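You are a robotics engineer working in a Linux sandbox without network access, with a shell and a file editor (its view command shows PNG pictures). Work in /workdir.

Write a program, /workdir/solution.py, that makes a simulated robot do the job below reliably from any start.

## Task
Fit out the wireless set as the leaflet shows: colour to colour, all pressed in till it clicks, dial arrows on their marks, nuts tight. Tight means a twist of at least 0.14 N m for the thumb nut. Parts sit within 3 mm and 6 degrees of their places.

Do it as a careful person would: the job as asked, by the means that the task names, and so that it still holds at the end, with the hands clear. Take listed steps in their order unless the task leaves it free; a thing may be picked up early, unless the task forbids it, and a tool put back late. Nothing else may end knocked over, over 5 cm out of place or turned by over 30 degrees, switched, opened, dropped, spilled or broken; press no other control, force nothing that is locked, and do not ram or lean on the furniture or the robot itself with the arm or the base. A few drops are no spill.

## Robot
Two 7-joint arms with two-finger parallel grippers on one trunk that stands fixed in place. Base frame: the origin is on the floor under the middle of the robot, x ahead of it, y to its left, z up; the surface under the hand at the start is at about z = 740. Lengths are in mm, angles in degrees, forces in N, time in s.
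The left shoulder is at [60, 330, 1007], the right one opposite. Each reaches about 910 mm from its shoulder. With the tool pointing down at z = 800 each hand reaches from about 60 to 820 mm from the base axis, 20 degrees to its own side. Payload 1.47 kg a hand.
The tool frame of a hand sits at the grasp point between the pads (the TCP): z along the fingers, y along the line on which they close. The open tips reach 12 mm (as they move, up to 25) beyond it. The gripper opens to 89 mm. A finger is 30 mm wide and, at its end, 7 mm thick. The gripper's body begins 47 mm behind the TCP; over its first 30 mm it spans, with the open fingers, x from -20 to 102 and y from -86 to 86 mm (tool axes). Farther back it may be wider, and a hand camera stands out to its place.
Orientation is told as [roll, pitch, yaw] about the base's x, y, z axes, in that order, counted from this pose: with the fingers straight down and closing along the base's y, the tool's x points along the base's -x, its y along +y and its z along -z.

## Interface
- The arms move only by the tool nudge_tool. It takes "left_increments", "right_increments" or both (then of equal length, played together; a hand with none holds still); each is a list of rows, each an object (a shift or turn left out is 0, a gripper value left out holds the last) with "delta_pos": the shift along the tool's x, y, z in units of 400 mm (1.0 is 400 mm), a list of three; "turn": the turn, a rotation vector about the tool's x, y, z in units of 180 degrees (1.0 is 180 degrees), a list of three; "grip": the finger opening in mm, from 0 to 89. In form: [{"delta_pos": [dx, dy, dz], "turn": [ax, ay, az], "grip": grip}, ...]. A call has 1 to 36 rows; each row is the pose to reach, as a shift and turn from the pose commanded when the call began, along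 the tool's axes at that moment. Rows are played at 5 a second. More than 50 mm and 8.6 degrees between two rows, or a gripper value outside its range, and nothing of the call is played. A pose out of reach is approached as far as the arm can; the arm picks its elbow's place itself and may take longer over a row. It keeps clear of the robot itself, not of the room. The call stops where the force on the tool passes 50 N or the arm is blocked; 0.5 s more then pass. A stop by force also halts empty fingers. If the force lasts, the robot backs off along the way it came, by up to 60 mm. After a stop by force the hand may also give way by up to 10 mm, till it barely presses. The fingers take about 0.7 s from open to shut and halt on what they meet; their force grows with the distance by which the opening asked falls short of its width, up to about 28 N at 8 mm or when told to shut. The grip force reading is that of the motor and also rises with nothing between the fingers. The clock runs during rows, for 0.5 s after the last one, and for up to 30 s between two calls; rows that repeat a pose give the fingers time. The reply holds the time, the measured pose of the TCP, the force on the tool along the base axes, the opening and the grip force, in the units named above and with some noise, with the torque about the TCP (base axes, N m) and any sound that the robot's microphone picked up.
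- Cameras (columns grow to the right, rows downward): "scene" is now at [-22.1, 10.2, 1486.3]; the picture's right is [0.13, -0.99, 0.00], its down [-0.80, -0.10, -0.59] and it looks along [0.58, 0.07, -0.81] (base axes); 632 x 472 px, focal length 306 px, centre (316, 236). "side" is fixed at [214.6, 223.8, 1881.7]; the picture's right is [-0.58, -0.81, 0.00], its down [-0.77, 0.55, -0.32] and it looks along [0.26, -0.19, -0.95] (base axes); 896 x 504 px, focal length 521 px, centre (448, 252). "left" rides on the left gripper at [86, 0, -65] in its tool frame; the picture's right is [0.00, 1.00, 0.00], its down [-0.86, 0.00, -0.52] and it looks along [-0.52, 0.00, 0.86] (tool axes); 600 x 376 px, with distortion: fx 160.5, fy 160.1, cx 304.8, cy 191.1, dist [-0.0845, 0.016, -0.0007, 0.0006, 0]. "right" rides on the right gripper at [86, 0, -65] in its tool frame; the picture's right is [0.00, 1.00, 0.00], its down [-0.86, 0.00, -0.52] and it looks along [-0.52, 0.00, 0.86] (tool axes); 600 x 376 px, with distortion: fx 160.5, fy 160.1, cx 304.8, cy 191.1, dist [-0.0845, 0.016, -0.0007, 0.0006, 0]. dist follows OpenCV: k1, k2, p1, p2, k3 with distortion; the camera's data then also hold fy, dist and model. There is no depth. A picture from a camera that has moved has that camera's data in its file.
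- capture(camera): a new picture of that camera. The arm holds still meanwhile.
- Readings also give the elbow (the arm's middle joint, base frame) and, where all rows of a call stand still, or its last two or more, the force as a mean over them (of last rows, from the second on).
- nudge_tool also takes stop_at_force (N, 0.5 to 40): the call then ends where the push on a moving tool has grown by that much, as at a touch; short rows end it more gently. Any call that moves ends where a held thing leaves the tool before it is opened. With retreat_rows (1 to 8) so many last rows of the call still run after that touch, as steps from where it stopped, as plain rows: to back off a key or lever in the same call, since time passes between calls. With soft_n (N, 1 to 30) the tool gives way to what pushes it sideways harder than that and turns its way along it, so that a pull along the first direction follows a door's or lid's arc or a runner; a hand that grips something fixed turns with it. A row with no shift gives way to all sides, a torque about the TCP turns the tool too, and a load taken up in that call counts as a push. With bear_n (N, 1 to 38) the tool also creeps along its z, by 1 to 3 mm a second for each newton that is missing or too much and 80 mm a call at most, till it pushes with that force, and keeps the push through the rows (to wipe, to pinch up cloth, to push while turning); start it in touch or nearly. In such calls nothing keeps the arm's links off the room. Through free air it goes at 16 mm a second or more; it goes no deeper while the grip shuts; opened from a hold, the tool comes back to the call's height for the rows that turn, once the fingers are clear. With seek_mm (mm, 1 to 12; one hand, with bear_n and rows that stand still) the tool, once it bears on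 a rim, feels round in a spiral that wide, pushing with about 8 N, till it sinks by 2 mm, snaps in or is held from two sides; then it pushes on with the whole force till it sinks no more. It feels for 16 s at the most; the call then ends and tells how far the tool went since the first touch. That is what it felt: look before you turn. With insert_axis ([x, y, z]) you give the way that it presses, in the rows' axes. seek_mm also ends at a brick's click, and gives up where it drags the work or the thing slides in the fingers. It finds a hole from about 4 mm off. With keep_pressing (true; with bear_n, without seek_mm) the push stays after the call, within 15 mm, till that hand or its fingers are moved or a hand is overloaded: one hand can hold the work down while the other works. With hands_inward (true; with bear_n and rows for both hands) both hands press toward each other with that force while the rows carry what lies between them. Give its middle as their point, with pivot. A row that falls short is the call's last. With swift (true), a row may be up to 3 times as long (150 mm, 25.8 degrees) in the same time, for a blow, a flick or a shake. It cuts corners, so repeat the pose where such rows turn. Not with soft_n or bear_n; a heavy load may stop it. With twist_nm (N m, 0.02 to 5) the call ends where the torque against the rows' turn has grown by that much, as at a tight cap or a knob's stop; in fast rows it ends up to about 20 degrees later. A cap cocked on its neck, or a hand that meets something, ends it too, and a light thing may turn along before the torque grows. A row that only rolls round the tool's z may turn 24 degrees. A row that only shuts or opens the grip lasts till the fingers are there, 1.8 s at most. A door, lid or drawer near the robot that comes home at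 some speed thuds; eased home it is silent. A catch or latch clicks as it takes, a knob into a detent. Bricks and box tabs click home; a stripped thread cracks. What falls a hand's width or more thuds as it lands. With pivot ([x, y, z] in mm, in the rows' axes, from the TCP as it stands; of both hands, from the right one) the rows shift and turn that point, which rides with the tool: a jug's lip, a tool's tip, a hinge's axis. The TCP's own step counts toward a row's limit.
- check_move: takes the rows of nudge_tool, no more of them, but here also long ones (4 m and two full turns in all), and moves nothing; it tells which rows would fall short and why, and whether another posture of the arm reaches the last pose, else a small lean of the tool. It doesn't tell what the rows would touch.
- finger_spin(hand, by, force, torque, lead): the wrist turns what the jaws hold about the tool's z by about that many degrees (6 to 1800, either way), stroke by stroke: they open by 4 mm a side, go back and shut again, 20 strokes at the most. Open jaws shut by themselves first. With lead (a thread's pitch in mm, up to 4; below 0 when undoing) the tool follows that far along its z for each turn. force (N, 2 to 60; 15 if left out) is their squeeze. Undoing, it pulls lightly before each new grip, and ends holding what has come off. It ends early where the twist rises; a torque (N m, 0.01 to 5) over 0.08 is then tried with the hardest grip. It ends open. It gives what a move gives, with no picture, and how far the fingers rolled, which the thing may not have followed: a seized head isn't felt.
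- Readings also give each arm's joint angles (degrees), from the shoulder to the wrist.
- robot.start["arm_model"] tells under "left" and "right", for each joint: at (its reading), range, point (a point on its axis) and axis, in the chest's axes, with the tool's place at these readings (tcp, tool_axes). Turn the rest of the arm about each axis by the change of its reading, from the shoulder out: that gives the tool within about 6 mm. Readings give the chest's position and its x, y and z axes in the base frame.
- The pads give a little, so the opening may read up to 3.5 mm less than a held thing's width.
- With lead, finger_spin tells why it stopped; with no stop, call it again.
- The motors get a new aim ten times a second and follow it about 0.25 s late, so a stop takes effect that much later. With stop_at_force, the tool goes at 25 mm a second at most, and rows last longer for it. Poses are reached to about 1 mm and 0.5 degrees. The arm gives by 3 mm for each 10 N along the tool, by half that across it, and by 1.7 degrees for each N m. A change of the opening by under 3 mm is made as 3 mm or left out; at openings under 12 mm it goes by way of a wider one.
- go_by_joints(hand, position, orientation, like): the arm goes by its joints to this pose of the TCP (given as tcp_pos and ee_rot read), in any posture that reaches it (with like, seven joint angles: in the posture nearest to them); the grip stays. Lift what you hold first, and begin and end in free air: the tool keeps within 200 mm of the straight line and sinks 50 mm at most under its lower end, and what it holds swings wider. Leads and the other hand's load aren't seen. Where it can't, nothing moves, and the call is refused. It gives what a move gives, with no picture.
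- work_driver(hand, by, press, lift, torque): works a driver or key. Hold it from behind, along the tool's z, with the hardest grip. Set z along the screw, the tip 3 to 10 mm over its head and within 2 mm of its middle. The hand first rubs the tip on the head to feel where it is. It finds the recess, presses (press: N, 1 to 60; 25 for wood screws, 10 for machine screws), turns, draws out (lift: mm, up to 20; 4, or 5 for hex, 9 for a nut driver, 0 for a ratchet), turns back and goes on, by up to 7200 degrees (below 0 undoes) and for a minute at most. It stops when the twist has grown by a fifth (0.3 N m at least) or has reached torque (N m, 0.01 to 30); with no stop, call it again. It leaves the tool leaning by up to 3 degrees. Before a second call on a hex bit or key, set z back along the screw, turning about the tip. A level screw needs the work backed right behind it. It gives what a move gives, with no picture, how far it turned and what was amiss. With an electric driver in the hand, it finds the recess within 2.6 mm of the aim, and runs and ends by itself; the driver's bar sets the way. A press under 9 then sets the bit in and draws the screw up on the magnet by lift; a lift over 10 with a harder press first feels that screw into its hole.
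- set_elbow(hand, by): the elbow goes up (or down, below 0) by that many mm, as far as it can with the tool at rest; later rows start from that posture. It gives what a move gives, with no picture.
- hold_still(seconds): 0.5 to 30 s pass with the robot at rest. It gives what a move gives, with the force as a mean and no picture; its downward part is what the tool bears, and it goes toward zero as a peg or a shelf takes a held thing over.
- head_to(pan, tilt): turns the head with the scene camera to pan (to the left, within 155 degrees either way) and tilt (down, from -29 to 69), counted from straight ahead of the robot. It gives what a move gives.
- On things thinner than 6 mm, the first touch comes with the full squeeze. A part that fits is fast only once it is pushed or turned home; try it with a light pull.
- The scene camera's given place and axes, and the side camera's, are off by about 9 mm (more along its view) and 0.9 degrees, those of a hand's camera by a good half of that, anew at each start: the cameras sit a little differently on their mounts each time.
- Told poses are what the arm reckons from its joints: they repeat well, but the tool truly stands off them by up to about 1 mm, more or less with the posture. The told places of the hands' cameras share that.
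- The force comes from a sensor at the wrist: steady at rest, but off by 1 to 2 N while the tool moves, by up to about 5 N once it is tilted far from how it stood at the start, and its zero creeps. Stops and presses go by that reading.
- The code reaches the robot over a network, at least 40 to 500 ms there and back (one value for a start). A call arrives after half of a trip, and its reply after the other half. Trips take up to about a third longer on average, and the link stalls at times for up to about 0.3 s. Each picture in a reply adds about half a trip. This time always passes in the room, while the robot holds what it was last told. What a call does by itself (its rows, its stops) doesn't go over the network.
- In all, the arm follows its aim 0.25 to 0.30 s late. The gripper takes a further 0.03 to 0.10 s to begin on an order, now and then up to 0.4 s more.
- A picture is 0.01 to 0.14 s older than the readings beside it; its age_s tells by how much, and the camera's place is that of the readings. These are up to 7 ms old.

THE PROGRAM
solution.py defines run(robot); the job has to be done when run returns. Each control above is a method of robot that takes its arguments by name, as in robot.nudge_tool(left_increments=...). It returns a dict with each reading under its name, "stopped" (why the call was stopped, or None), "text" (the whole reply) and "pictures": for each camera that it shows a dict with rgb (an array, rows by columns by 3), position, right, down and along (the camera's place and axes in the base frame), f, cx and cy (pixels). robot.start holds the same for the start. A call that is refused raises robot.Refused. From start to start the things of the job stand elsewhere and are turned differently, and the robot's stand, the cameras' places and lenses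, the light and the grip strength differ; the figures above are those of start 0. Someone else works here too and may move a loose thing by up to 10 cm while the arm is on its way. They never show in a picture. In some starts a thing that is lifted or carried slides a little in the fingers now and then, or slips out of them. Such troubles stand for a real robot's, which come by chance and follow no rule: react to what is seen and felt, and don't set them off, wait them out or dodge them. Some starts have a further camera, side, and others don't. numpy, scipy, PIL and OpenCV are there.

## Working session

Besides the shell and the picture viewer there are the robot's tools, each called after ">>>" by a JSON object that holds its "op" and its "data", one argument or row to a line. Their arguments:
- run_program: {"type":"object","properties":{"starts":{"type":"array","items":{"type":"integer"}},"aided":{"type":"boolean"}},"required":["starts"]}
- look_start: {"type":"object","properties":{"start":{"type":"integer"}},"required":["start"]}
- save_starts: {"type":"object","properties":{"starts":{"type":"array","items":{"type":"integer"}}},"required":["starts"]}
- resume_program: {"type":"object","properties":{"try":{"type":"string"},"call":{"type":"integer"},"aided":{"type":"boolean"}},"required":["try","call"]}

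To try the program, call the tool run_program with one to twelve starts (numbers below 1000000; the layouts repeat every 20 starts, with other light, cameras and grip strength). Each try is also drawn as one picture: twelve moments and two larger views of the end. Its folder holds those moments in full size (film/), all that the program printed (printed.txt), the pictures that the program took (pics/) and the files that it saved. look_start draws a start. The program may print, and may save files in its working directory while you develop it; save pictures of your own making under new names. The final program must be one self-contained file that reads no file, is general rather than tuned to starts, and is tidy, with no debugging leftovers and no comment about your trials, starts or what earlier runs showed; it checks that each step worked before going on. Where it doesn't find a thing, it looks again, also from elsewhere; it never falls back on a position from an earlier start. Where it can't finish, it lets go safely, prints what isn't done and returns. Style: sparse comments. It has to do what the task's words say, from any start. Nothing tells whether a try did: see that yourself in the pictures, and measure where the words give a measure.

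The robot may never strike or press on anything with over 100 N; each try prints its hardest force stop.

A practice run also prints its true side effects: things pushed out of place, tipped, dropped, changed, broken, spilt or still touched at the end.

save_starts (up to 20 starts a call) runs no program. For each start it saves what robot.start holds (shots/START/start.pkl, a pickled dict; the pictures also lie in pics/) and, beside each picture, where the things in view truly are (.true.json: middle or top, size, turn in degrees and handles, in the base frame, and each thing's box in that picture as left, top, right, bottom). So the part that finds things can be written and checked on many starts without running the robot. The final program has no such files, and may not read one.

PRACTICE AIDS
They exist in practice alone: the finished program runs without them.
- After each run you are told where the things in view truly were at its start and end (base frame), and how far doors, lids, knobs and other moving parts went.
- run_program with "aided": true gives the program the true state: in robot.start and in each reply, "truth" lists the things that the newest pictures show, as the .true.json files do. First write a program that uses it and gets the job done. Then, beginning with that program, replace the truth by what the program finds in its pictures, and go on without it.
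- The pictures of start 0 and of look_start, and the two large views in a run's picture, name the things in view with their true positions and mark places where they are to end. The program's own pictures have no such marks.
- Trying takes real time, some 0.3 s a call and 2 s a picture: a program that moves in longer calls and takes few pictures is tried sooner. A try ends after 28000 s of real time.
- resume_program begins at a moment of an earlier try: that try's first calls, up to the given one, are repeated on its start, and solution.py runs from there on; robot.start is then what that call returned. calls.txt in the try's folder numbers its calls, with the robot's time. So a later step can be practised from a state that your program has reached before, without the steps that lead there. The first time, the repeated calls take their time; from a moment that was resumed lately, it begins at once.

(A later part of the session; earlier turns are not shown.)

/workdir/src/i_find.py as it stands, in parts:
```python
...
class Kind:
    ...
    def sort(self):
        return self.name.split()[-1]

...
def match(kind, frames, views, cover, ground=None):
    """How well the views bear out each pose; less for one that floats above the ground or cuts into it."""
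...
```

```bash
cd /workdir && cat src/l_plan.py && cat dev/t93.py && cat dev/t106.py && cat dev/ed.py
```

```text
# ---------------------------------------------------------------- planning

@dataclass(eq=False)
class Seat:
    """Where a part belongs, in the case's frame; how far above that it enters, and below what height it is surely in."""
    kind: Kind
    frame: np.ndarray
    entry: float
    snug: float
    done: bool = False

    @property
    def snaps(self):
        return self.kind.name not in ("link", "nut")


def leaflet():
    upright = np.eye(3)
    steps = [("link", np.mean(STUDS, axis=0), 829.5, 17, 5, upright)]
    steps += [("nut", stud, 839.2, 12, 9, upright) for stud in STUDS]
    steps += [("cartridge", CLIPS, 828, 15, 6, spin(Y, 90))]
    steps += [("knob", shaft, 832, 13, 8, upright) for shaft in KNOB_SHAFTS]
    steps += [("dial", shaft, 832, 13, 8, upright) for shaft in DIAL_SHAFTS]
    steps += [(f"{paint} plug", place, 839.2, 11, 6.5, upright) for paint, *place in PLUG_SOCKETS]
    steps += [(f"{paint} coil", place, 844.5 + COIL_RADII[paint], 12, 7, upright) for paint, *place in COIL_SOCKETS]
    steps += [(f"{paint} valve", place, 867, 17, 6.5, spin(Z, -90)) for paint, *place in VALVE_SOCKETS]
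    return [Seat(KINDS[name], pose(rot, [*place, z]), entry, snug) for name, place, z, entry, snug, rot in steps]


@dataclass
class Grip:
    arm: Arm
    frame: np.ndarray
    width: float
    askew: bool = False


@dataclass
class Move:
    """A part's way from where it lies to a seat or a resting place, by one grip or by two with a change of hands."""
    cost: float = np.inf
    grips: tuple = ()
    target: np.ndarray = None
    seat: Seat = None


def like_misses(part, tools):
    """The extra cost of tool poses that are turned like those in which the part was missed."""
    return sum(3 * np.exp(-(angle_between(tools[..., :3, 2], tool[:3, 2]) ** 2 + wrap(angle_between(tools[..., :3, 1], tool[:3, 1]), 180) ** 2) / 30 ** 2)
               for tool in part.missed)


class Planner:
    def __init__(self, room, arms, parts):
        self.room, self.arms, self.parts, self.dice = room, arms, parts, np.random.default_rng(0)

    def ground(self, *without):
        held = [arm.load for arm in self.arms]
        return self.room.ground() + union(part.solids for part in self.parts if part not in (*without, *held))

    def world(self, *without):
        return self.ground(*without) + self.room.fittings() + self.room.walls()

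    def takings(self, part, *without):
        """The costs of the grasps where the part lies."""
        start, grasps = levelled(part.kind, part.frame), part.kind.grasps
        return grasps.judge(start, self.world(part, *without), self.arms) + like_misses(part, (start @ grasps.copies)[:, None] @ grasps.frames)

    def snatch(self, part):
        """The cost and grip by which to get a part out of a tight place; the fingers may stand askew and turn it as they shut."""
        world, hull = self.world(part).near(part.frame[:3, 3], 700), carry(part.frame, part.kind.shape.hull)
        axis, best = part.frame[:3, 2 if part.kind.round else 0], (np.inf, None)
        for turn, width, (points, length), _ in grips_of(part.kind.name):
            if not np.allclose(turn, np.eye(3)):
                continue
            spine, tip = carry(part.frame, points), tip_reach(width)
            spread = np.array([180, 60, 35, 1, 14, 8])
            tries = self.dice.uniform(-1, 1, (4000, 6)) * spread + (0, 0, 0, 0, 0, 8)
            for share in (0.2, 0.15, 0.1, 0.06, 0.04, 0.02, 0.01):
                yaw, lean, roll, along, aside, depth = tries.T
                rots = spin(Z, yaw) @ spin(Y, lean) @ spin(X, roll) @ TOOL_DOWN
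                anchors = spine.mean(axis=0) + np.outer(along, spine[-1] - spine[0]) / 2
                tools = pose(rots, anchors - turned(rots, np.c_[aside, 0 * aside, tip - depth]))
                x, y, z = np.moveaxis(carry(inverse(tools), hull), -1, 0)
                y = y * (np.abs(x) < 17) * (z < tip + 1)
                tools, widths = shifted(tools, rots[:, :, 1] * (y.max(axis=1) + y.min(axis=1))[:, None] / 2), np.ptp(y, axis=1)
                x, _, z = np.moveaxis(carry(inverse(tools), spine), -1, 0)
                fingers = np.concatenate([FINGERS[round(width) + 0 * widths.astype(int), :8], FINGERS[np.minimum(widths + 6, 89).astype(int)]], axis=1)
                cost = (pad_cost(x, tip - z, length)[1] + (np.degrees(np.arcsin(np.abs(rots[:, :, 1] @ axis))) / 35) ** 2 + np.maximum(widths - 82, 0) * 50
                        + grip_risk(tools, fingers, world, part.frame[:3, 3]) + like_misses(part, tools) + (roll / 30) ** 2 + (lean / 60) ** 2)
                order = np.argsort(cost)[:400]
                costs = cost[order] + [np.minimum(arm.reach(shifted(tools[order], 25 * Z), world, spare=6)[0], 80) for arm in self.arms]
                arm, pick = np.divmod(costs.argmin(), len(order))
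                if costs.min() < min(best[0], 14):
                    best = costs.min(), Grip(self.arms[arm], inverse(part.frame) @ tools[order[pick]], widths[order[pick]], True)
                tries = np.repeat(tries[order[np.argsort(costs.min(axis=0))[:50]]], 24, axis=0)
                tries += self.dice.normal(0, share, tries.shape) * np.minimum(spread, 90) * self.dice.uniform(0, 2, (len(tries), 1))
        return best

    def join(self, part, taking, giving, target, keyed):
        """The best move, given the costs of the grasps where the part lies and at the target."""
        grasps, spare = part.kind.grasps, inverse(part.frame) @ levelled(part.kind, part.frame)
        free = giving if keyed else np.broadcast_to(giving.min(axis=1, keepdims=True), giving.shape)
        total = taking + free
        arm, index = np.divmod(total.argmin(), total[0].size)
        cost, holds = total.min(), [(arm, index)]
        for first, second in ((0, 1), (1, 0)):
            if taking[first].min() + free[second].min() + 4.5 < cost:
                pair, take, give = grasps.hand_over(taking[first], free[second], self.dice)
                if pair + 3 < cost:
                    cost, holds = pair + 3, [(first, take), (second, give)]
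        if np.isinf(cost):
            return Move()
        arm, (copy, k) = holds[-1][0], np.divmod(holds[-1][1], len(grasps.frames))
        if not keyed:
            target = target @ grasps.copies[giving[arm, :, k].argmin()] @ inverse(grasps.copies[copy])
        grips = [Grip(self.arms[arm], spare @ grasps.frame(index), grasps.width[index % len(grasps.frames)]) for arm, index in holds]
        return Move(cost, grips, target @ inverse(spare))

    def resting_places(self, part, tilt, toward, world, count=5):
        """Poses in open places on the table, the trays or the panel, the handiest first."""
        room, shape = self.room, part.kind.shape
        points = shape.hull @ spin(Y, tilt).T
        radius, height = np.linalg.norm(points[:, :2], axis=1).max(), -points[:, 2].min()
        spots = level_grid(pose(pos=[(room.near + room.far) / 2, (room.left + room.right) / 2, 0]),
                           (room.far - room.near) / 2, (room.left - room.right) / 2, 0, 15).reshape(-1, 3)
        spots[:, 2] = room.level(spots)
        rims = spots[:, None] + circle(8) * (radius + 12)
        spots = spots[np.all((room.level(rims) == spots[:, 2:]) & room.inside(rims, 20), axis=1)]
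        distances = world.distances(spots + 10 * Z)
        rise = world.frames[:, 2, 3] + dot(np.abs(world.frames[:, 2, :3]), world.halves) - spots[:, 2:]
        space, elbow_room = (np.where(rise > least, distances, 1e3).min(axis=1) - radius for least in (2, 60))
        cost = np.linalg.norm(spots - toward, axis=1) / 250 - np.minimum(space, 50) / 25 - np.minimum(elbow_room, 130) / 50
        cost += 1.0 * (spots[:, 2] > TRAY) + 0.5 * (spots[:, 2] < TRAY) + np.where(room.inside(spots, 70), 0, 1)
        chosen = []
        for spot in spots[space > 8][np.argsort(cost[space > 8])]:
            if len(chosen) < count and all(np.linalg.norm(spot - other) > 110 for other in chosen):
                chosen.append(spot)
        yaws = (0,) if tilt % 180 == 0 and part.kind.round else (0, 180, 90, 270)
        return [pose(spin(Z, yaw) @ spin(Y, tilt), spot + height * Z) for spot in chosen for yaw in yaws]

    def route(self, part, seat, ready=True):
        """The next move that brings the part toward its seat; one that is not ready has to be stood up first."""
        kind, grasps, world = part.kind, part.kind.grasps, self.world(part)
        start, taking = levelled(kind, part.frame), self.takings(part)
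        if np.isinf(taking.min()):
            return Move()
        keyed = kind.keyed and ready
        home = self.room.case @ seat.frame @ (inverse(part.frame) @ start if keyed else pose())
        lever = np.linalg.norm((grasps.centre @ seat.frame[:3, :3].T)[:, :2], axis=1) / 15 + 7 * (kind.sort == "coil") * (grasps.width > 40)
        homes = [home, home @ REVERSE][:1 + (kind.name == "cartridge")]
        givings = [grasps.judge(frame, world, self.arms, {"nut": 1, "valve": 31}.get(kind.sort, 65), 38) + lever for frame in homes]
        best = min((self.join(part, taking, giving, frame, keyed) for frame, giving in zip(homes, givings) if ready), key=lambda move: move.cost, default=Move())
        best.seat, onward = seat, np.min(givings, axis=(0, 2))
        for rest in self.resting_places(part, kind.rests[0], (start + home)[:3, 3] / 2, world) if best.cost > 8 else ():
            there = grasps.judge(rest, world, self.arms)
            rest_of_way = np.min(there.min(axis=1) + onward) + 1
            if np.isinf(rest_of_way) and np.isinf(best.cost):
                rest_of_way = there.min() + 30
            if taking.min() + there.min() + rest_of_way < best.cost:
                move = self.join(part, taking, there, rest, False)
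                move.cost += rest_of_way
                best = min(best, move, key=lambda move: move.cost)
            if best.cost < taking.min() + onward.min() + 9:
                break
        return best

    def put_aside(self, part, away_from):
        """A move that lays the part down in the open, much as it lies now."""
        kind, world = part.kind, self.world(part)
        start = levelled(kind, part.frame)
        taking, best = self.takings(part), Move()
        tilt = kind.rests[(spin(Y, np.array(kind.rests))[:, 2] @ start[2, :3]).argmax()]
        tilts = dict.fromkeys([kind.rests[0]] if kind.sort == "coil" or tilt == 46 else [kind.rests[0], tilt])
        for tilt in tilts if np.isfinite(taking.min()) else ():
            for rest in self.resting_places(part, tilt, start[:3, 3], world + post(90, TABLE, PANEL, *away_from[:2]), 3):
                best = min(best, self.join(part, taking, kind.grasps.judge(rest, world, self.arms), rest, False), key=lambda move: move.cost)
                if best.cost < taking.min() + 6:
                    return best
        return best

    def in_the_way(self, part):
        """Loose neighbours without which the part could be taken much more safely, the worst first."""
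        def best(*without):
            return self.takings(part, *without).min()

        near = [other for other in self.parts if other is not part and not other.seat and other.solids.distance(part.frame[:3, 3]) < 90]
        if near and np.isinf(best(*near)):
            near = [other for other in near if other.solids.distance(part.frame[:3, 3]) < 35]
        elif not near or best(*near) + 4 >= best():
            return []
        return sorted(near, key=lambda other: (best(other), other.solids.distance(part.frame[:3, 3])))


# offline: which look poses are feasible in show_hold situations
exec(open('/workdir/dev/base.py').read())
def job_at(r,e):
    class R: start=r.start
    j=Fitter(R); j.room=r.room; j.parts=r.parts(e); j.planner=Planner(j.room,j.arms,j.parts)
    for a in j.arms: a.camera=r.cams[a.hand]
    return j
def hold_in(j,a):
    arm=j.arms[HANDS.index(a[1])]; put(arm,a[6],a[3]); arm.hold=a[4]
    arm.load=min([p for p in j.parts if p.kind.name==a[5][1] and p.frame is not None],key=lambda p:np.linalg.norm(p.frame-a[5][2])); arm.load.frame=arm.tool@arm.hold
    o=arm.other; tools=pose(spin(Z,np.arange(0,360,30))@TOOL_DOWN,np.multiply(PARKED,(1,o.side,1))); c,q=o.reach(tools,Solids()); put(o,q[c.argmin()],89)
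    return arm
if __name__=='__main__' and len(sys.argv)>1:
  for spec in sys.argv[1:]:
    run,n=spec.split(':'); r=Run(run); e=[e for e in r.named('fit_hold') if e['n0']>int(n)+1][0]; j=job_at(r,e); arm=hold_in(j,e['args'][0]); place=arm.load.frame[:3,3]; size=arm.load.kind.size
    yaw, down, distance, aside, lower = np.array(list(itertools.product(range(0, 360, 30), (5,25,45), (110,145,190), (-35, 0, 35), (0, 15,30)))).T
    rays=spin(Z, yaw) @ spin(Y, down) @ X; eyes=place-rays*(distance+size)[:,None]; tools=eye_pose(eyes,yaw+aside,down+lower); holder=arm.solids(); w=j.planner.world()+holder.grown(25)+TRUNK
    S=np.r_[finger_spheres(89)[np.r_[0:8, 34:46]], BODY]; a=clearance(tools,S,w)>=15; b=clearance(tools,np.r_[S,BETWEEN_FINGERS],w)>=15
    c=np.isfinite(arm.other.reach(tools,j.room.walls()+holder.grown(30),arm.other.q)[0])
    print(spec,'clear',a.sum(),'filled',b.sum(),'reach',(a&c).sum(),(b&c).sum(),'lower30',(b&c&(lower==30)).sum(),'angle',np.sort(angle_between(-rays,0.3*Z-arm.side*Y)[b&c])[:3], 'rank', np.sort(np.argsort(np.argsort(np.where(b,distance/40+np.abs(aside)/50+angle_between(-rays,0.3*Z-arm.side*Y)/12,1e9)))[b&c])[:5])
# held part in fit_hold events with outside views: kept (green) and fitted (magenta)
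exec(open('/workdir/dev/base.py').read())
ims=[]
for spec in sys.argv[1:]:
    run,n=spec.split(':'); r=Run(run); e=[e for e in r.named('fit_hold') if e['n0']>=int(n) and len(e['args'][1])>1][0]; a=e['args'][0]; f=a[2]@a[4]; row=[]
    for _,k in e['args'][1]:
        v=r.view(k); c=f[:3,3]; R=KINDS[a[5][1]].size*1.7; size=250; im=zoom(v,c,R,size,label=f'{run[-3:]} v{k} d{np.linalg.norm(v.eye-c):.0f}')
        d=unit(c-v.eye); rr=unit(np.cross(d,Z)); u=np.cross(rr,d)
        def mark(P,col,rad):
            P=P-v.eye; P=P/(P@d)[:,None]*np.linalg.norm(c-v.eye)
            for x,y in zip(P@rr,P@u): cv2.circle(im,(int(16*(size/2+x*size/2/R)),int(16*(size/2-y*size/2/R))),rad,col,-1,cv2.LINE_AA,4)
        cover=gripper_solids(a[3]).grown(.5).moved(a[2])
        mark(sightlines(SHAPES[a[5][1]],f[None],v,cover)[1],(0,255,0),10)
        mark(sightlines(SHAPES[a[5][1]],e['result'][0][None],v,cover)[1],(255,0,255),10)
        row.append(im)
    ims+=row+[row[0]*0]*(3-len(row))
save('/tmp/a.png',tile(ims,6))
def sub(f,a,b):
    f='/workdir/'+(f if '/' in f else __import__('glob').glob(f'/workdir/src/{f}_*.py')[0][9:])
    s=open(f).read(); assert s.count(a)==1,(f,a,s.count(a)); open(f,'w').write(s.replace(a,b))
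def cut(f,a,b,new):
    f='/workdir/'+(f if '/' in f else __import__('glob').glob(f'/workdir/src/{f}_*.py')[0][9:])
    s=open(f).read(); assert s.count(a)==1,(f,a,s.count(a)); i=s.index(a); j=s.index(b,i+1) if b else len(s); open(f,'w').write(s[:i]+new+s[j:])
```

```bash
cd /workdir && cat dev/base.py && cat src/k_grasp.py && cat dev/trace.py && cat lm.sh fakeall.sh
```

```text
import pickle,glob,time,sys,json,os
for _f in sorted(glob.glob('/workdir/src/*.py')):
    exec(compile(open(_f).read(),_f,'exec'))
np.set_printoptions(precision=2,suppress=True,linewidth=170)
def new_mounts(): return {c:Camera() for c in ('left','right')}
def load(f,cams):
    p=pickle.load(open(f,'rb')); c=p['cam']; l=p['last']
    if c not in HANDS: return None
    v=View(cams[c],p,pose(from_angles(l[c+'_ee_rot']),l[c+'_tcp_pos']),l[c+'_grip_width']); v.file=f; v.raw=p; v.rgb=p['rgb']; v.hand=c; v.width=l[c+'_grip_width']
    return v
def ortho(v,F,x0,x1,y0,y1,z,s):
    xs,ys=np.meshgrid(np.arange(x0,x1,1/s),np.arange(y1,y0,-1/s))
    P=carry(F,np.stack([xs,ys,xs*0+z],-1).reshape(-1,3)).reshape(xs.shape+(3,))
    return v.sample(v.project(P))
def save(f,rgb): cv2.imwrite(f,np.clip(rgb,0,255).astype(np.uint8)[...,::-1])
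def tile(ims,cols):
    H=max(i.shape[0] for i in ims); W=max(i.shape[1] for i in ims)
    ims=[cv2.copyMakeBorder(np.ascontiguousarray(i),0,H-i.shape[0],0,W-i.shape[1],cv2.BORDER_CONSTANT) for i in ims]
    while len(ims)%cols: ims.append(ims[0]*0)
    return np.vstack([np.hstack(ims[r:r+cols]) for r in range(0,len(ims),cols)])

def dataset(n,kinds=('low',)):
    M,F=pickle.load(open(f'/workdir/ds/cal{n}.pkl','rb'))
    V=[load(f,M) for f in sorted(glob.glob(f'/workdir/ds/{n}/shot_*.pkl')) if any(k in f for k in kinds)]
    V=[v for v in V if v]
    T=pickle.load(open(f'/workdir/ds/truth{n}.pkl','rb'))
    return V,F,T

def draw(v,shape,frame,R=None,size=160,g=.7,label=''):
    c=frame[:3,3]; R=R or np.abs(shape.skin[:,:3]).max()*1.35+4; s=size/2/R
    d=unit(c-v.eye); r=unit(np.cross(d,Z)); u=np.cross(r,d)
    xs,ys=np.meshgrid((np.arange(size)-size/2)/s,(size/2-np.arange(size))/s)
    im=cv2.remap(v.rgb,v.project(c+xs[...,None]*r+ys[...,None]*u).astype(np.float32),None,cv2.INTER_CUBIC); im=(255*(im/255.)**g).astype(np.uint8)
    P=sightlines(shape,frame[None],v,Solids())[1]-v.eye; P=P/(P@d)[:,None]*np.linalg.norm(c-v.eye)
    for x,y in zip(P@r,P@u): cv2.circle(im,(int((size/2+x*s)*16),int((size/2-y*s)*16)),10,(0,255,0),-1,cv2.LINE_AA,4)
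    if label: cv2.putText(im,label,(2,11),0,.38,(255,0,255),1)
    return im
def kind_of(name):
    for k in SHAPES:
        if k in name: return k
def nearest_views(V,c,cover,n=6):
    W=[v for v in V if v.shows(c[None]+8*Z,cover)[0]]
    return sorted(W,key=lambda v:np.linalg.norm(v.eye-c))[:n]

class Run:
    def __init__(s,name):
        s.dir=sorted(glob.glob(f'/workdir/runs/*{name}'))[-1]; d=s.d=pickle.load(open(s.dir+'/events.pkl','rb')); s.events=d['events']
        s.cams={h:Camera(*d['cams'][h]) for h in HANDS}; r=d['room']; s.room=Room(r['case'],r['trays']); s.start=d['start']
        s.room.__dict__.update({k:(Solids(*v) if k in('extras','back','holders','stands') else v) for k,v in r.items()}); s.room.stands=s.room.stands if 'stands' in r else s.room.back
        s.ids=sorted(d['views']); s.files=sorted((f[:-4] for f in glob.glob(s.dir+'/pics/*.png') if '/000_' not in f),key=lambda f:int(f.split('/')[-1].split('_')[0]))
    def view(s,n):
        h,tool,w=s.d['views'][n]; f=s.files[s.ids.index(n)]; assert f.endswith(h); p=json.load(open(f+'.json')); p['rgb']=cv2.imread(f+'.png')[...,::-1].copy()
        v=View(s.cams[h],p,tool,w); v.n=n; v.rgb=v.image; v.hand=h; v.width=w; return v
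    def views(s,a,b): return [s.view(n) for n in s.ids if a<n<=b]
    def named(s,name): return [e for e in s.events if e['name']==name]
    def parts(s,e): return [Part(KINDS[k],f,sc,True if st else None) for _,k,f,sc,st in e['parts']]
def zoom(v,c,R,size=330,g=.7,label=''):
    s=size/2/R; d=unit(c-v.eye); r=unit(np.cross(d,Z)); u=np.cross(r,d)
    xs,ys=np.meshgrid((np.arange(size)-size/2)/s,(size/2-np.arange(size))/s)
    im=cv2.remap(v.rgb,v.project(c+xs[...,None]*r+ys[...,None]*u).astype(np.float32),None,cv2.INTER_CUBIC); im=(255*(im/255.)**g).astype(np.uint8)
    if label: cv2.putText(im,label,(2,11),0,.38,(255,0,255),1)
    return im
def arms_of(r):
    class R: start=r.start
    st=dict(r.start,clicks=0); return [Arm(R,h,st) for h in HANDS]
def put(arm,q,w):
    st=arm.state; t=arm.kin.forward(np.array(q,float))[0]; st[arm.hand+'_joint angles']=q; st[arm.hand+'_ee_rot']=to_angles(t[:3,:3]); st[arm.hand+'_tcp_pos']=t[:3,3]; st[arm.hand+'_grip_width']=w
def wire(v,solids,im=None,col=(0,255,0)):
    im=v.image.copy() if im is None else im
    for f,h,rd in zip(solids.frames,solids.halves,solids.rounded):
        if rd: L=[np.c_[circle(40)[:,:2]*h[0],np.full(40,s*h[2])] for s in (-1,1)]
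        else:
            c=np.array(list(itertools.product((-1,1),repeat=3)))*h; L=[np.linspace(c[i],c[j],150) for i in range(8) for j in range(i) if bin(i^j).count('1')==1]
        P=carry(f,np.concatenate(L)); P=P[unit(P-v.eye)@v.frame[:3,2]>.3]
        for x,y in v.project(P):
            if 0<=x<600 and 0<=y<376: im[int(y),int(x)]=col
    return im
# ---------------------------------------------------------------- grasps

def stretch_of(low, high):
    """Contact points along a part's axis, and the length that each stands for."""
    count = max(3, round((high - low) / 2))
    return np.outer(low + (np.arange(count) + 0.5) / count * (high - low), Z), (high - low) / count


def annulus(inner, outer, step):
    points = level_grid(pose(), outer, outer, 0, step).reshape(-1, 3)
    radii = np.linalg.norm(points, axis=1)
    return points[(radii >= inner) & (radii <= outer)][:, (0, 2, 1)], step ** 2 / 8


def grips_of(name):
    """Where the pads can take a part: the turn that brings y onto the closing line, the width, the contact, and a cost."""
    across, endwise, sideways = np.eye(3), spin(X, 90), spin(Z, 90)
    if name == "link":
        return [(across, 16, (np.array([(x, 0, z) for x in range(-44, 45, 4) for z in (-1.5, 0, 1.5)]), 1.6), 0)]
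    if name.endswith("coil"):
        radius, (line, length) = COIL_RADII[name.split()[0]], stretch_of(-9, 9)
        return [(sideways, 19, annulus(15, radius - 1, 4), 0)] + [(spin(X, turn), 2 * radius, (line[:, ::-1], length), 0.8 + abs(turn) / 40)
                                                                  for turn in (0, -22, 22, -44, 44)]
    if name.endswith("valve"):
        widest = 31 if name.startswith("orange") else 20
        return [(across, 43.5, (stretch_of(widest - 5, widest + 5)[0], 2.8), 0), (across, 26, stretch_of(-47, -21), 3)]
    if name.endswith("plug"):
        return [(across, 14, stretch_of(-7, 17), 0), (endwise, 37.7, annulus(0, 3, 1.5), 2)]
    return {"nut": [(across, 21.7, stretch_of(-3.3, 7.5), 0), (across, 14, stretch_of(-7.5, -3.3), 0), (endwise, 15, annulus(2.5, 7, 2), 1)],
            "cartridge": [(across, 12.2, stretch_of(-27, 27), 0)],
            "knob": [(across, 24, stretch_of(-11.3, 10.6), 0), (endwise, 22.8, annulus(3, 11, 3), 1)],
            "dial": [(across, 34.4, stretch_of(-7, 10.3), 0), (across, 61.6, (stretch_of(-11.3, -9.8)[0], 1.5), 2)]}[name]


def grip_risk(tools, fingers, world, place):
    """What it costs that the hand comes near things in these poses; over 50 where it would touch them."""
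    close = world.near(place, 135)
    flat = (np.abs(close.frames[:, 2, 2]) > 0.999) & (close.halves[:, 0] > 50) & (close.frames[:, 2, 3] + close.halves[:, 2] < place[2])
    low, near, body = clearance(tools, fingers[:, :16], close[flat]), np.zeros(len(tools)), np.zeros(len(tools))
    up = low > -3
    low[up] = clearance(tools[up], fingers[up], close[flat])
    near[up] = np.minimum(clearance(tools[up], fingers[up], close[~flat]), 4 + low[up])
    body[up] = clearance(tools[up], BODY, (world + TRUNK).near(place, 330))
    touch = np.maximum(0.7 - np.minimum(low, near), 0) + np.maximum(3 - body, 0)
    return np.maximum(2 - low, 0) / 2 + (np.maximum(5 - near, 0) / 3) ** 2 + (np.maximum(15 - body, 0) / 10) ** 2 + 50 * (touch > 0) + 8 * touch


def pad_cost(across, deep, length):
    """For contact points so far across and behind the finger tips: how much of each the pads cover, and what that grip costs."""
    contact = np.clip(np.minimum(15 - np.abs(across), np.minimum(deep, 37 - deep)), 0, 5) / 5 * length
    total = contact.sum(axis=-1) + 1e-6
    return contact, 1.5 * np.log(np.maximum(1, 14 / total)) + np.abs(dot(contact, across)) / total / 20


class Grasps:
    """The tool poses in which a kind of part can be held, in the part's frame; each stands for all its copies about z."""
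    GAP = 3.0

    def __init__(self, kind):
        self.copies = pose(spin(Z, np.arange(0, 360, 15 if kind.round else 180)))
        grips, rows = grips_of(kind.name), []
        for way, ((turn, width, (points, length), extra), lean) in enumerate(itertools.product(grips, range(0, 360, 15))):
            rot, fingers, found = spin(Y, lean) @ TOOL_DOWN, finger_spheres(width), []
            across, deep = points @ rot[:, 0], points @ rot[:, 2]
            middle = points.mean(axis=0) * (width != 37.7) @ rot[:, 0]
            for aside, depth in itertools.product(np.arange(-40, 41, 4), (2.5, 3.5, 5, 7, 9, 12, 16, 21, 28)):
                contact, cost = pad_cost(across - middle - aside, deep.min() + depth - deep, length)
                if contact.sum() > 0.9:
                    origin = rot @ (middle + aside, 0, deep.min() + depth - tip_reach(width))
                    centre = turn @ (contact @ points) / contact.sum()
                    cost += extra + np.linalg.norm(centre) / 50 + abs(depth - 16) / 100
                    found.append((cost, pose(turn @ rot, turn @ origin), width, way, centre, depth))
            gaps_left = clearance(np.array([row[1] for row in found]), np.r_[fingers, BODY[:6]], kind.shape.solids) if found else []
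            found = sorted((row for row, gap in zip(found, gaps_left) if gap > -0.7), key=lambda row: row[0])
            firsts = np.unique([row[5] for row in found], return_index=True)[1]
            rows += [row[:5] for k, row in enumerate(found) if k in firsts or k % (1 + len(found) // 22) == 0]
        self.cost, self.frames, self.width, self.way, self.centre = (np.array(column) for column in zip(*rows))
        self.fingers = np.array([np.r_[finger_spheres(width)[:8], finger_spheres(width + 2 * self.GAP)] for width in self.width])
        self.leaders = np.unique(self.way, return_index=True)[1]
        self.way = np.searchsorted(self.way[self.leaders], self.way)

    def frame(self, index):
        copy, k = np.divmod(index, len(self.frames))
        return self.copies[copy] @ self.frames[k]

    def judge(self, frame, world, arms, steepest=95.0, ease=60.0):
        """The cost of each grasp [arm, copy, grasp] with the part at this frame, tilts costing more the less the ease."""
        tools = (frame @ self.copies)[:, None] @ self.frames[self.leaders]
        tilt, place = angle_between(tools[..., :3, 2], -Z), frame[:3, 3]
        world, ways = world.near(place, 700), np.full((len(arms),) + tilt.shape, np.inf)
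        free = tilt <= steepest
        free[free] = clearance(tools[free], BODY, (world + TRUNK).near(place, 330)) > -15
        for k, arm in enumerate(arms):
            ways[k][free] = arm.reach(shifted(tools[free], 45 * Z), world, spare=12)[0] + (tilt[free] / ease) ** 2
        cost = ways[:, :, self.way] + self.cost
        copy, k = np.nonzero(np.isfinite(cost).any(axis=0))
        risk = grip_risk((frame @ self.copies)[copy] @ self.frames[k], self.fingers[k], world, place)
        cost[:, copy, k] += np.where(risk < 50, risk, np.inf)
        return cost

    def apart(self, first, second):
        """How far two grippers keep from each other when they hold the part by these grasps."""
        relative = inverse(self.frame(first)) @ self.frame(second)
        first, second = np.broadcast_arrays(first % len(self.frames), second % len(self.frames))
        gap = np.full(len(relative), -1.0)
        for width in np.unique(self.width[first]):
            pick = (self.width[first] == width) & (relative[:, 2, 2] < 0.3)
            hand = gripper_solids(width) + gripper_solids(width + 10)[1:] + balls(BODY[6:, :3], BODY[6:, 3])
            gap[pick] = clearance(relative[pick], self.fingers[second[pick], :24], hand[:9])
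            pick &= gap > 1.5
            gap[pick] = np.minimum(clearance(relative[pick], self.fingers[second[pick]], hand), clearance(relative[pick], BODY, hand) / 3)
        return gap

    def hand_over(self, taking, giving, dice):
        """The cheapest pair of grasps, out of these two tables of costs, in which two hands can hold the part at once."""
        options = []
        for table in (taking, giving):
            ranks = (table + dice.uniform(0, 0.3, table.shape)).argsort(axis=0).argsort(axis=0)
            options.append(np.flatnonzero(np.isfinite(table) & (ranks < 4)))
        if not (len(options[0]) and len(options[1])):
            return np.inf, None, None
        first, second = (dice.choice(option, 6000) for option in options)
        for sweep in range(5):
            gap = self.apart(first, second)
            cost = np.where(gap > 1.8, taking.flat[first] + giving.flat[second] + (np.maximum(6 - gap, 0) / 3) ** 2, np.inf)
            best = cost.min(), first[cost.argmin()], second[cost.argmin()]
            if np.isinf(best[0]):
                break
            first, second = np.broadcast_arrays(*((options[0], best[2]) if sweep % 2 else (best[1], options[1])))
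        return best




TRACE_LOOK = 'track_case survey sweep find inspect size_up seek_near find_key review'
TRACE_HAND = 'close_on study_hold show_hold let_go hand_over lay_down'
TRACE_FIT = 'recover advance insert key_in feel_in press_home tighten height_in set_arrow'
W=230 bash /workdir/lg.sh $1 $2 $3 m | grep -v "go_by\|STRAYED\|REFUSED\|> \(size_up\|fit_hold\|best_spin\|route\|let_go\|study\|find\|sweep\|review\|close_on\|inspect\|recover\|height_in\|press_home\|in_the_way\|put_aside\)\|< \(let_go\|study_hold\|find\|sweep\|recover\|review\|close_on\)" | sed "${4:-s/| T-off[^>]*>/>/g}; s/stopped in row [0-9]* ([a-z]* hand)://; s/row [0-9]* ([a-z]*)://; s/it sank and bears again, or is held from two sides/SANK/; s/\[stops so far[^]]*\]//; s/nudge //" | cut -c1-${C:-175}
export OMP_NUM_THREADS=1
cd /workdir; echo $@ | tr ' ' '\n' | xargs -P2 -I{} sh -c 'python dev/fake.py {} > /tmp/fake{}.out 2>&1'
for n in $@; do echo "$n $(tail -1 /tmp/fake$n/log.txt | cut -d' ' -f3-9) | $(cat /tmp/fake$n.out | tr '\n' ' ' | sed 's/Not done: //g' | cut -c1-300) | $(grep -h "~ \|FAKE" /tmp/fake$n/log.txt | sed 's/^ *//; s/UNREACHED.*//; s/~ //' | cut -c1-34 | sort | uniq -c | tr -s ' ' | tr '\n' ';')"; done
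```

```bash
cd /workdir && sed -n 1548,1580p runs/018_start804/log.txt | cut -c1-260
```

```text
  #1165 go_by l t=2370 [ 329.5  440.9 1130.1] [  0.   0. 120.] F [ 0.1  0.8 -1.2] g 88.8   ['stops so far: 1, the hardest at 103 N'] 2s
  > fit_hold right <cream coil [482.4  96.7 979.5] z[ -2 -98  18] x-1 s=0.48 | T-off [ 0.6 12.3 -6.5] yaw=-1.0 tilt=64> [v1161 v1164 v1166]
  < fit_hold [[482.1  97.6 979.3] z[ -1 -64  77] x-1 0.47 0.41] cpu 0.1
 < show_hold  right <cream coil [482.4  96.7 979.5] z[ -2 -98  18] x-1 s=0.48 | T-off [ 0.6 12.3 -6.5] yaw=-1.0 tilt=64> cpu 0.6
 > insert right <cream coil [482.4  96.7 979.5] z[ -2 -98  18] x-1 s=0.48 | T-off [ 0.6 12.3 -6.5] yaw=-1.0 tilt=64> seat cream coil arr(2, 4, 4)
  #1167 go_by r t=2373 [ 605.   157.  1000.5] [  -0.   30. -179.] F [-0.5  0.2 -0.8] g 19.2   ['stops so far: 1, the hardest at 103 N'] 5s
  #1168 go_by r t=2375 [604.9 157.3 950.3] [  -0.   30. -179.] F [-0.6 -0.1 -0.7] g 19.2   ['stops so far: 1, the hardest at 103 N'] 2s
  #1169 nudge r t=2376 [605.2 157.2 935.1] [  -0.   30. -179.] F [-0.4 -0.1 -0.6] g 19.2   ['stops so far: 1, the hardest at 103 N'] 2s
  > study_hold right <cream coil [609.  157.3 896.7] z[  0   0 100] x91 s=0.48 | T-off [  4.   -0.3 -12.7] yaw=91.0 tilt=15>
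   > fit_hold right <cream coil [609.  157.3 896.7] z[  0   0 100] x91 s=0.48 | T-off [  4.   -0.3 -12.7] yaw=91.0 tilt=15> [v1170]
   < fit_hold [[611.5 157.4 899.1] z[  0   0 100] x91 0.75 0.62] cpu 0.0
  < study_hold [604.4 122.    0. ] z[  0   0 100] x-89 cpu 0.1
  #1171 nudge r t=2377 [605.2 157.1 935.4] [  -0.   30. -179.] F [-0.7 -0.3 -0.4] g 19.2   ['stops so far: 1, the hardest at 103 N'] 1s
  > feel_in right <cream coil [609.  157.2 897. ] z[  0   0 100] x91 s=0.48 | T-off [  4.   -0.2 -13. ] yaw=91.0 tilt=15> seat cream coil [608.9 157.  872.5] z[  0   0 100] x91 0
   #1172 nudge r t=2379 [605.2 157.1 925.9] [  -0.   30. -179.] F [-0.5  0.2 -0.8] g 19.2   ['stops so far: 1, the hardest at 103 N'] 1s
   #1173 nudge r t=2394 [614.4 158.5 917.1] [  -0.   30. -180.] F [ 0.  -0.9  7.5] g 19.2 {'bear_n': 12, 'seek_mm': 3}  ['the right tool went since the first touch: [7.9, 1.6, -1.7]', 'stops so far: 1, the hardest at 103 N'] 36s
  < feel_in False right <cream coil [618.2 158.6 878.7] z[  0   0 100] x91 s=0.48 | T-off [  1.8  -0.6 -12.7] yaw=91.0 tilt=11> cpu 0.0
  #1174 nudge r t=2395 [614.  157.4 917.5] [   0.   30. -178.] F [  4.3   4.  -11.7] g 18.8   ['stops so far: 1, the hardest at 103 N'] 3s
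  #1175 nudge r t=2397 [613.6 156.9 918. ] [   1.   29. -179.] F [  7.4   5.7 -24.4] g 19.2   ['stops so far: 1, the hardest at 103 N'] 3s
  > show_hold right <cream coil [616.8 156.5 879.5] z[  1   1 100] x90 s=0.48 | T-off [  3.2   0.5 -12.5] yaw=91.0 tilt=12>
   #1176 go_by r t=2399 [ 480.7    0.1 1100.6] [  1.  29. 121.] F [-0.8 -0.5 -0.3] g 19.6   ['stops so far: 1, the hardest at 103 N'] 5s
   #1177 go_by r t=2400 [482.1  59.7 990. ] [  1.  29. 121.] F [-0.1 -0.1 -0.6] g 19.6   ['stops so far: 1, the hardest at 103 N'] 1s
   #1178 go_by l t=2404 [ 483.8  187.3 1002.2] [  0. -54. -90.] F [ 0.   0.7 -1. ] g 88.8   ['stops so far: 1, the hardest at 103 N'] 4s
   #1180 go_by l t=2407 [ 324.9  329.6 1007.1] [  45.   -7. -132.] F [ 0.   0.7 -1.2] g 88.8   ['stops so far: 1, the hardest at 103 N'] 3s
   #1181 go_by l t=2410 [338.1 218.7 941.1] [ -8. -29.  47.] F [-0.1  1.  -1.1] g 88.8   ['stops so far: 1, the hardest at 103 N'] 3s
   #1182 go_by l t=2412 [ 303.4   57.4 1007.2] [  0. -54.   0.] F [ 0.   0.8 -1.1] g 88.8   ['stops so far: 1, the hardest at 103 N'] 2s
   #1184 go_by l t=2415 [338.8 217.8 941.9] [ -8. -29.  47.] F [-0.1  0.8 -0.9] g 88.8   ['stops so far: 1, the hardest at 103 N'] 3s
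   #1185 go_by l t=2418 [ 325.   328.7 1007.6] [  45.   -7. -132.] F [ 0.   0.8 -1.3] g 88.8   ['stops so far: 1, the hardest at 103 N'] 3s
   #1186 go_by l t=2421 [ 330.1  439.8 1130.3] [  0.   0. 120.] F [ 0.2  0.6 -1. ] g 88.8   ['stops so far: 1, the hardest at 103 N'] 4s
   > fit_hold right <cream coil [483.3  56.7 951.5] z[  2  -1 100] x30 s=0.48 | T-off [  7.7  -0.7 -22.5] yaw=34.0 tilt=13> [v1179 v1183 v1187]
   < fit_hold [[484.8  53.8 943.4] z[  2  -1 100] x30 0.44 0.28] cpu 0.1
  < show_hold  right <cream coil [484.8  53.8 943.4] z[  2  -1 100] x30 s=0.48 | T-off [  6.2   2.2 -14.4] yaw=34.0 tilt=13> cpu 1.6
  #1188 go_by r t=2424 [ 481.2   -0.3 1099.2] [  1.  29. 121.] F [ 0.  -0.8 -0.3] g 19.6   ['stops so far: 1, the hardest at 103 N'] 2s
```

```bash
cd /workdir && python - <<'E'
import glob,re,numpy as np
# resting force magnitudes after go_by / nudge with no stop, to see what threshold is safe
F=[]
for f in glob.glob('runs/01[68]_*/log.txt'):
    L=open(f).read().split('\n')
    for i,l in enumerate(L):
        m=re.search(r'#(\d+) (\w+) (\w) t=\d+ \[([^\]]*)\] \[([^\]]*)\] F \[([^\]]*)\] g ([\d.]+)(.*)',l)
        if m and m[2]=='go_by':
            F.append((np.linalg.norm(np.array(m[6].split(),float)),f[5:17],i+1))
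F.sort(reverse=True); a=np.array([x[0] for x in F]); print(len(a),np.percentile(a,[50,90,99,99.9]))
for x in F[:25]: print(x)
E
```

```text
13621 [0.87749644 1.80277564 2.68849029 5.03347863]
(np.float64(13.87155362603627), '018_start804', 1366)
(np.float64(12.859237924542807), '018_start804', 1339)
(np.float64(7.409453421137082), '018_start815', 1481)
(np.float64(7.172865536171718), '018_start815', 1480)
(np.float64(7.142828571371428), '018_start815', 1479)
(np.float64(6.579513659838393), '018_start814', 885)
(np.float64(6.444377394287209), '018_start814', 884)
(np.float64(5.8395205282625735), '018_start815', 1516)
(np.float64(5.678908345800274), '018_start814', 377)
(np.float64(5.426785420486054), '018_start814', 979)
(np.float64(5.315072906367325), '016_start709', 177)
(np.float64(5.128352561983234), '018_start814', 978)
(np.float64(5.1166395221864125), '018_start814', 637)
(np.float64(5.045790324617146), '018_start814', 928)
(np.float64(5.025932749251625), '016_start709', 191)
(np.float64(4.846648326421054), '018_start814', 875)
(np.float64(4.8342527861087286), '018_start814', 638)
(np.float64(4.649731175025067), '018_start814', 639)
(np.float64(4.6097722286464435), '016_start706', 1397)
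(np.float64(4.518849411078001), '018_start814', 876)
(np.float64(4.205948168962618), '016_start706', 1378)
(np.float64(4.162931659299729), '018_start814', 929)
(np.float64(4.092676385936225), '016_start706', 1377)
(np.float64(4.047221268969612), '016_start717', 1182)
(np.float64(4.042276586281548), '016_start706', 1375)
```

```bash
cd /workdir && python - <<'E'
import glob,re,numpy as np
for f in sorted(glob.glob('runs/01[4568]_*/log.txt')):
    L=open(f).read().split('\n'); ctx=''
    for i,l in enumerate(L):
        m=re.match(r'\s*> (insert|close_on|let_go|press_home|tighten|recover|lay_down|key_in|feel_in) (\w+ )?<?(\w+ \w+)',l)
        if m: ctx=m[1]+' '+m[3]
        m=re.search(r'#(\d+) (\w+) (\w) t=\d+ \[([^\]]*)\] \[([^\]]*)\] F \[([^\]]*)\] g ([\d.]+)(.*)',l)
        if m:
            F=np.array(m[6].split(),float)
            if F[2]<-8: print(f[5:17],i+1,m[2],m[4].split()[2],F,m[7],ctx,m[8][:50])
E
```

```text
014_start519 1165 nudge 858.8 [-2.  -1.3 -8.9] 56.1 close_on cream coil     4s
015_start606 1857 nudge 826.4 [ -0.1  -1.3 -13.7] 28.8 close_on silver valve     1s
016_start714 184 nudge 871.1 [  9.   -3.5 -15.6] 21.1      3s
018_start804 1565 nudge 917.5 [  4.3   4.  -11.7] 18.8 feel_in cream coil    ['stops so far: 1, the hardest at 103 N'] 3s
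018_start804 1566 nudge 918. [  7.4   5.7 -24.4] 19.2 feel_in cream coil    ['stops so far: 1, the hardest at 103 N'] 3s
```

```bash
cd /workdir && sed -n 176,190p runs/016_start714/log.txt | cut -c1-200; echo; sed -n 1853,1860p runs/015_start606/log.txt | cut -c1-200
```

```text
  #162 go_by l t=234 [656.4  82.1 897.9] [-0.  0. 90.] F [-0.3  0.2 -0.5] g 21.8    4s
  #163 nudge l t=235 [655.5  82.1 882.6] [-0.  0. 90.] F [-0.4  0.  -0.1] g 21.8    2s
  #164 nudge l t=236 [657.1  82.6 882.3] [ 0.  0. 90.] F [-0.3  0.3 -0.3] g 21.8    1s
  > feel_in left <nut [657.1  82.6 862.9] z[  0   0 100] x-152 s=0.75 | T-off [-0.1 -0.6 -7.9] yaw=-65.0 tilt=1> seat nut [656.9  82.6 839.2] z[  0   0 100] x-152 1
   #165 nudge l t=237 [656.9  82.5 876.9] [ 0.  0. 90.] F [-3.4  1.2  4.7] g 21.8    2s
   #166 nudge l t=238 [656.9  82.5 876.8] [-0.  0. 90.] F [-4.7  2.1  8.7] g 21.8    2s
   #167 nudge l t=240 [655.4  83.1 870.7] [-1.  0. 90.] F [-0.5  0.4  1. ] g 21.1 {'bear_n': 10, 'seek_mm': 4} row 3 (left): it sank and bears again, or is held from two sides ['the left tool went sin
  < feel_in False left <nut [655.7  83.  851.3] z[ -2   0 100] x-152 s=0.75 | T-off [ 0.3 -1.  -7.3] yaw=-67.0 tilt=0> cpu 0.0
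  #168 nudge l t=241 [655.4  83.1 871.1] [-0.  0. 90.] F [  9.   -3.5 -15.6] g 21.1    3s
  #169 nudge l t=243 [655.4  83.9 893.7] [-1.  0. 90.] F [-0.4  0.1  0.1] g 0.0  row 2 (left): the held thing left the tool  3s
  ~ the left hand was stopped: stopped in row 2 (left hand): the held thing left the tool; the commanded
 ! insert TROUBLE the left hand was stopped: stopped in row 2 (left hand): the held thing left the tool; the commanded pose is now the measured one
! advance TROUBLE the left hand was stopped: stopped in row 2 (left hand): the held thing left the tool; the commanded pose is now the measured one
> recover
 ~ the nut slipped out

  #1317 nudge l t=2314 [477.6 646.3 775.5] [-7. -4. 98.] F [-1.6 -6.2  4. ] g 44.8    2s
 < close_on  <silver valve [463.2 674.6 759. ] z[-72  68  13] x151 s=0.46 | T-off [-1.2 -0.6 -1. ] yaw=28.0 tilt=85> cpu 0.1
 #1318 nudge l t=2315 [476.9 650.1 786. ] [-6. -4. 97.] F [ 0.   0.6 -1.1] g 36.4    2s
 #1319 nudge l t=2317 [476.8 649.1 826.2] [-6. -4. 97.] F [ 0.7 -0.1 -7.5] g 28.8    3s
 #1320 nudge l t=2318 [476.9 649.2 826.4] [-6. -4. 97.] F [ -0.1  -1.3 -13.7] g 28.8    1s
 > recover
  #1321 nudge l t=2320 [477.8 650.2 857.8] [-6. -4. 97.] F [ 0.1  0.6 -0.3] g 0.0  row 5 (left): the held thing left the tool  3s
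  ~ the silver valve slipped out
```

```bash
cd /workdir && cat dev/t104.py | head -40; python dev/t104.py 2>&1 | tail -60
```

```text
import re,glob,numpy as np,collections
S=collections.Counter(); rows=[]
def vec(s): return np.array(s.split(),float)
for f in sorted(glob.glob('runs/01[4568]_*/log.txt')):
    L=open(f).read().split('\n')
    for i,l in enumerate(L):
        if '> feel_in' in l and 'valve' not in l:
            kind=re.search(r'<([a-z ]+) \[',l)[1].split()[-1]
            home=vec(re.findall(r'\[([-\d. ]+)\] z',l)[-1]); j=i
            while '< feel_in' not in L[j] and '! feel_in' not in L[j]: j+=1
            if '!' in L[j][:6]: continue
            b=[x for x in L[i:j] if 'bear_n' in x][0]; txt=b.split('}')[1]
            how='snap' if 'snap' in txt or 'click' in txt else 'SANK' if 'sank and' in txt else re.sub(r'[-\d.]+','',txt)[:70]
            m=re.search(r'<[a-z ]+ \[([-\d. ]+)\]',L[j]); end=vec(m[1]) if m else home*np.nan; ok='True' in L[j][:22]
            k=j+1; clicked=None; F=0
            if '> push' in L[k]:
                clicked=False
                while '< push' not in L[k]:
                    k+=1; clicked|='snap' in L[k] or 'click' in L[k]
                    mm=re.search(r'F \[([-\d. ]+)\]',L[k]); F=max(F,vec(mm[1])[2]) if mm else F
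            S[kind,how,ok,clicked]+=1; off=end-home
            T=re.search(r'T-off (\[[^\]]*\]) yaw=\S+ tilt=(\d+)',L[j])
            rows.append((kind,how,ok,clicked,np.linalg.norm(off[:2]),off[2],F,f[5:17],i,T and T[2],L[k].strip()[:12] if clicked is not None else ''))
for k,v in sorted(S.items(),key=str): print(k,v)
for kind in ('plug','coil','cartridge','knob','dial'):
    g=np.array([r[4:7] for r in rows if r[0]==kind and r[3]]); print(kind,len(g),'xy,z,F pct',np.percentile(g,[0,10,50,90,100],axis=0).T.round(1).tolist())
for r in rows:
    if r[3] is False: print(r[0],r[1][:10],'xy %.1f z %.1f F %.0f'%r[4:7],*r[7:])
('coil', 'SANK', True, True) 14
('coil', 'snap', True, None) 2
('dial', "  ['the left tool went since the first touch: [, , ]', 'stops so far: ", True, True) 2
('dial', "  ['the left tool went since the first touch: [, , ]'] s", True, True) 6
('dial', "  ['the right tool went since the first touch: [, , ]'] s", True, True) 17
('dial', 'SANK', True, True) 60
('dial', 'snap', True, None) 11
('knob', "  ['the left tool went since the first touch: [, , ]'] s", True, False) 2
('knob', 'SANK', True, False) 2
('knob', 'SANK', True, True) 60
('knob', 'snap', True, None) 33
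('link', "  ['the left tool went since the first touch: [, , ]'] s", True, None) 6
('link', "  ['the right tool went since the first touch: [, , ]'] s", True, None) 6
('link', 'SANK', False, None) 2
('link', 'SANK', True, None) 40
('nut', "  ['the left tool went since the first touch: [, , ]', 'stops so far: ", False, None) 12
('nut', "  ['the left tool went since the first touch: [, , ]'] s", False, None) 18
('nut', "  ['the left tool went since the first touch: [, , ]'] s", True, None) 5
('nut', "  ['the right tool went since the first touch: [, , ]', 'stops so far:", True, None) 1
('nut', "  ['the right tool went since the first touch: [, , ]'] s", False, None) 3
('nut', "  ['the right tool went since the first touch: [, , ]'] s", True, None) 2
('nut', 'SANK', False, None) 3
('nut', 'SANK', True, None) 88
('plug', "  ['the left tool went since the first touch: [, , ]', 'stops so far: ", True, False) 2
('plug', "  ['the left tool went since the first touch: [, , ]', 'stops so far: ", True, True) 5
('plug', "  ['the left tool went since the first touch: [, , ]'] s", True, False) 1
('plug', "  ['the left tool went since the first touch: [, , ]'] s", True, True) 12
('plug', "  ['the right tool went since the first touch: [, , ]', 'stops so far:", True, False) 1
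('plug', "  ['the right tool went since the first touch: [, , ]', 'stops so far:", True, True) 6
('plug', "  ['the right tool went since the first touch: [, , ]'] s", True, True) 22
('plug', 'SANK', False, None) 17
('plug', 'SANK', True, False) 8
('plug', 'SANK', True, True) 64
('plug', 'snap', True, None) 33
plug 109 xy,z,F pct [[0.2, 0.5, 1.2, 2.4, 4.3], [-0.6, 0.9, 2.4, 4.2, 5.3], [9.8, 12.6, 17.1, 23.0, 26.5]]
coil 141 xy,z,F pct [[0.1, 0.6, 1.5, 2.2, 3.9], [-0.9, 0.4, 1.2, 2.8, 4.9], [9.3, 16.0, 23.4, 28.8, 37.2]]
cartridge 29 xy,z,F pct [[0.3, 0.4, 1.0, 1.3, 2.3], [-0.3, 1.6, 2.8, 3.6, 4.0], [14.3, 15.3, 17.8, 30.3, 36.9]]
knob 60 xy,z,F pct [[0.1, 0.3, 0.7, 1.7, 2.8], [-1.8, 0.3, 0.9, 1.4, 1.9], [13.3, 16.2, 21.0, 28.0, 30.4]]
dial 85 xy,z,F pct [[0.0, 0.3, 1.0, 1.8, 3.2], [-0.7, 0.2, 1.1, 2.5, 5.5], [16.0, 19.7, 25.7, 33.2, 36.4]]
knob SANK xy 1.1 z 0.9 F 43 014_start503 356 1 < push 8.40 
plug SANK xy 3.1 z -3.5 F 39 014_start509 714 20 < push 13.80
plug SANK xy 1.7 z 2.1 F 44 014_start510 826 4 < push 2.80 
coil   ['the ri xy 1.5 z 0.3 F 14 014_start510 995 12 < push 15.80
plug SANK xy 2.1 z 2.6 F 43 014_start517 1157 4 < push 3.70 
coil SANK xy 2.6 z -2.4 F 15 014_start519 1118 15 < push 14.00
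plug SANK xy 1.3 z 1.3 F 42 015_start601 714 4 < push 1.20 
plug SANK xy 4.2 z -0.9 F 25 015_start605 790 16 < push 0.10 
plug SANK xy 4.7 z -0.1 F 26 015_start605 830 14 < push 0.00 
coil SANK xy 3.0 z 3.2 F 36 015_start609 937 5 < push 5.90 
plug   ['the le xy 1.1 z 3.6 F 49 016_start710 655 3 < push 7.00 
knob SANK xy 0.5 z -0.6 F 44 016_start717 490 1 < push 0.20 
knob   ['the le xy 0.9 z -0.5 F 49 016_start717 520 1 < push 0.10 
knob   ['the le xy 1.5 z -0.5 F 50 016_start717 547 1 < push 0.10 
plug SANK xy 1.1 z 2.4 F 44 018_start801 640 2 < push 2.10 
cartridge SANK xy 0.4 z 2.4 F 40 018_start803 325 6 < push 7.60 
plug   ['the le xy 4.8 z -5.2 F 48 018_start803 927 20 < push 0.10 
plug   ['the le xy 2.6 z -2.5 F 42 018_start803 1008 178 < push 2.00 
plug   ['the ri xy 1.7 z -1.3 F 27 018_start805 823 23 < push 0.10 
plug SANK xy 1.0 z 0.5 F 27 018_start805 850 22 < push 0.20 
coil   ['the le xy 2.8 z 3.1 F 38 018_start805 1349 3 < push 25.90
```

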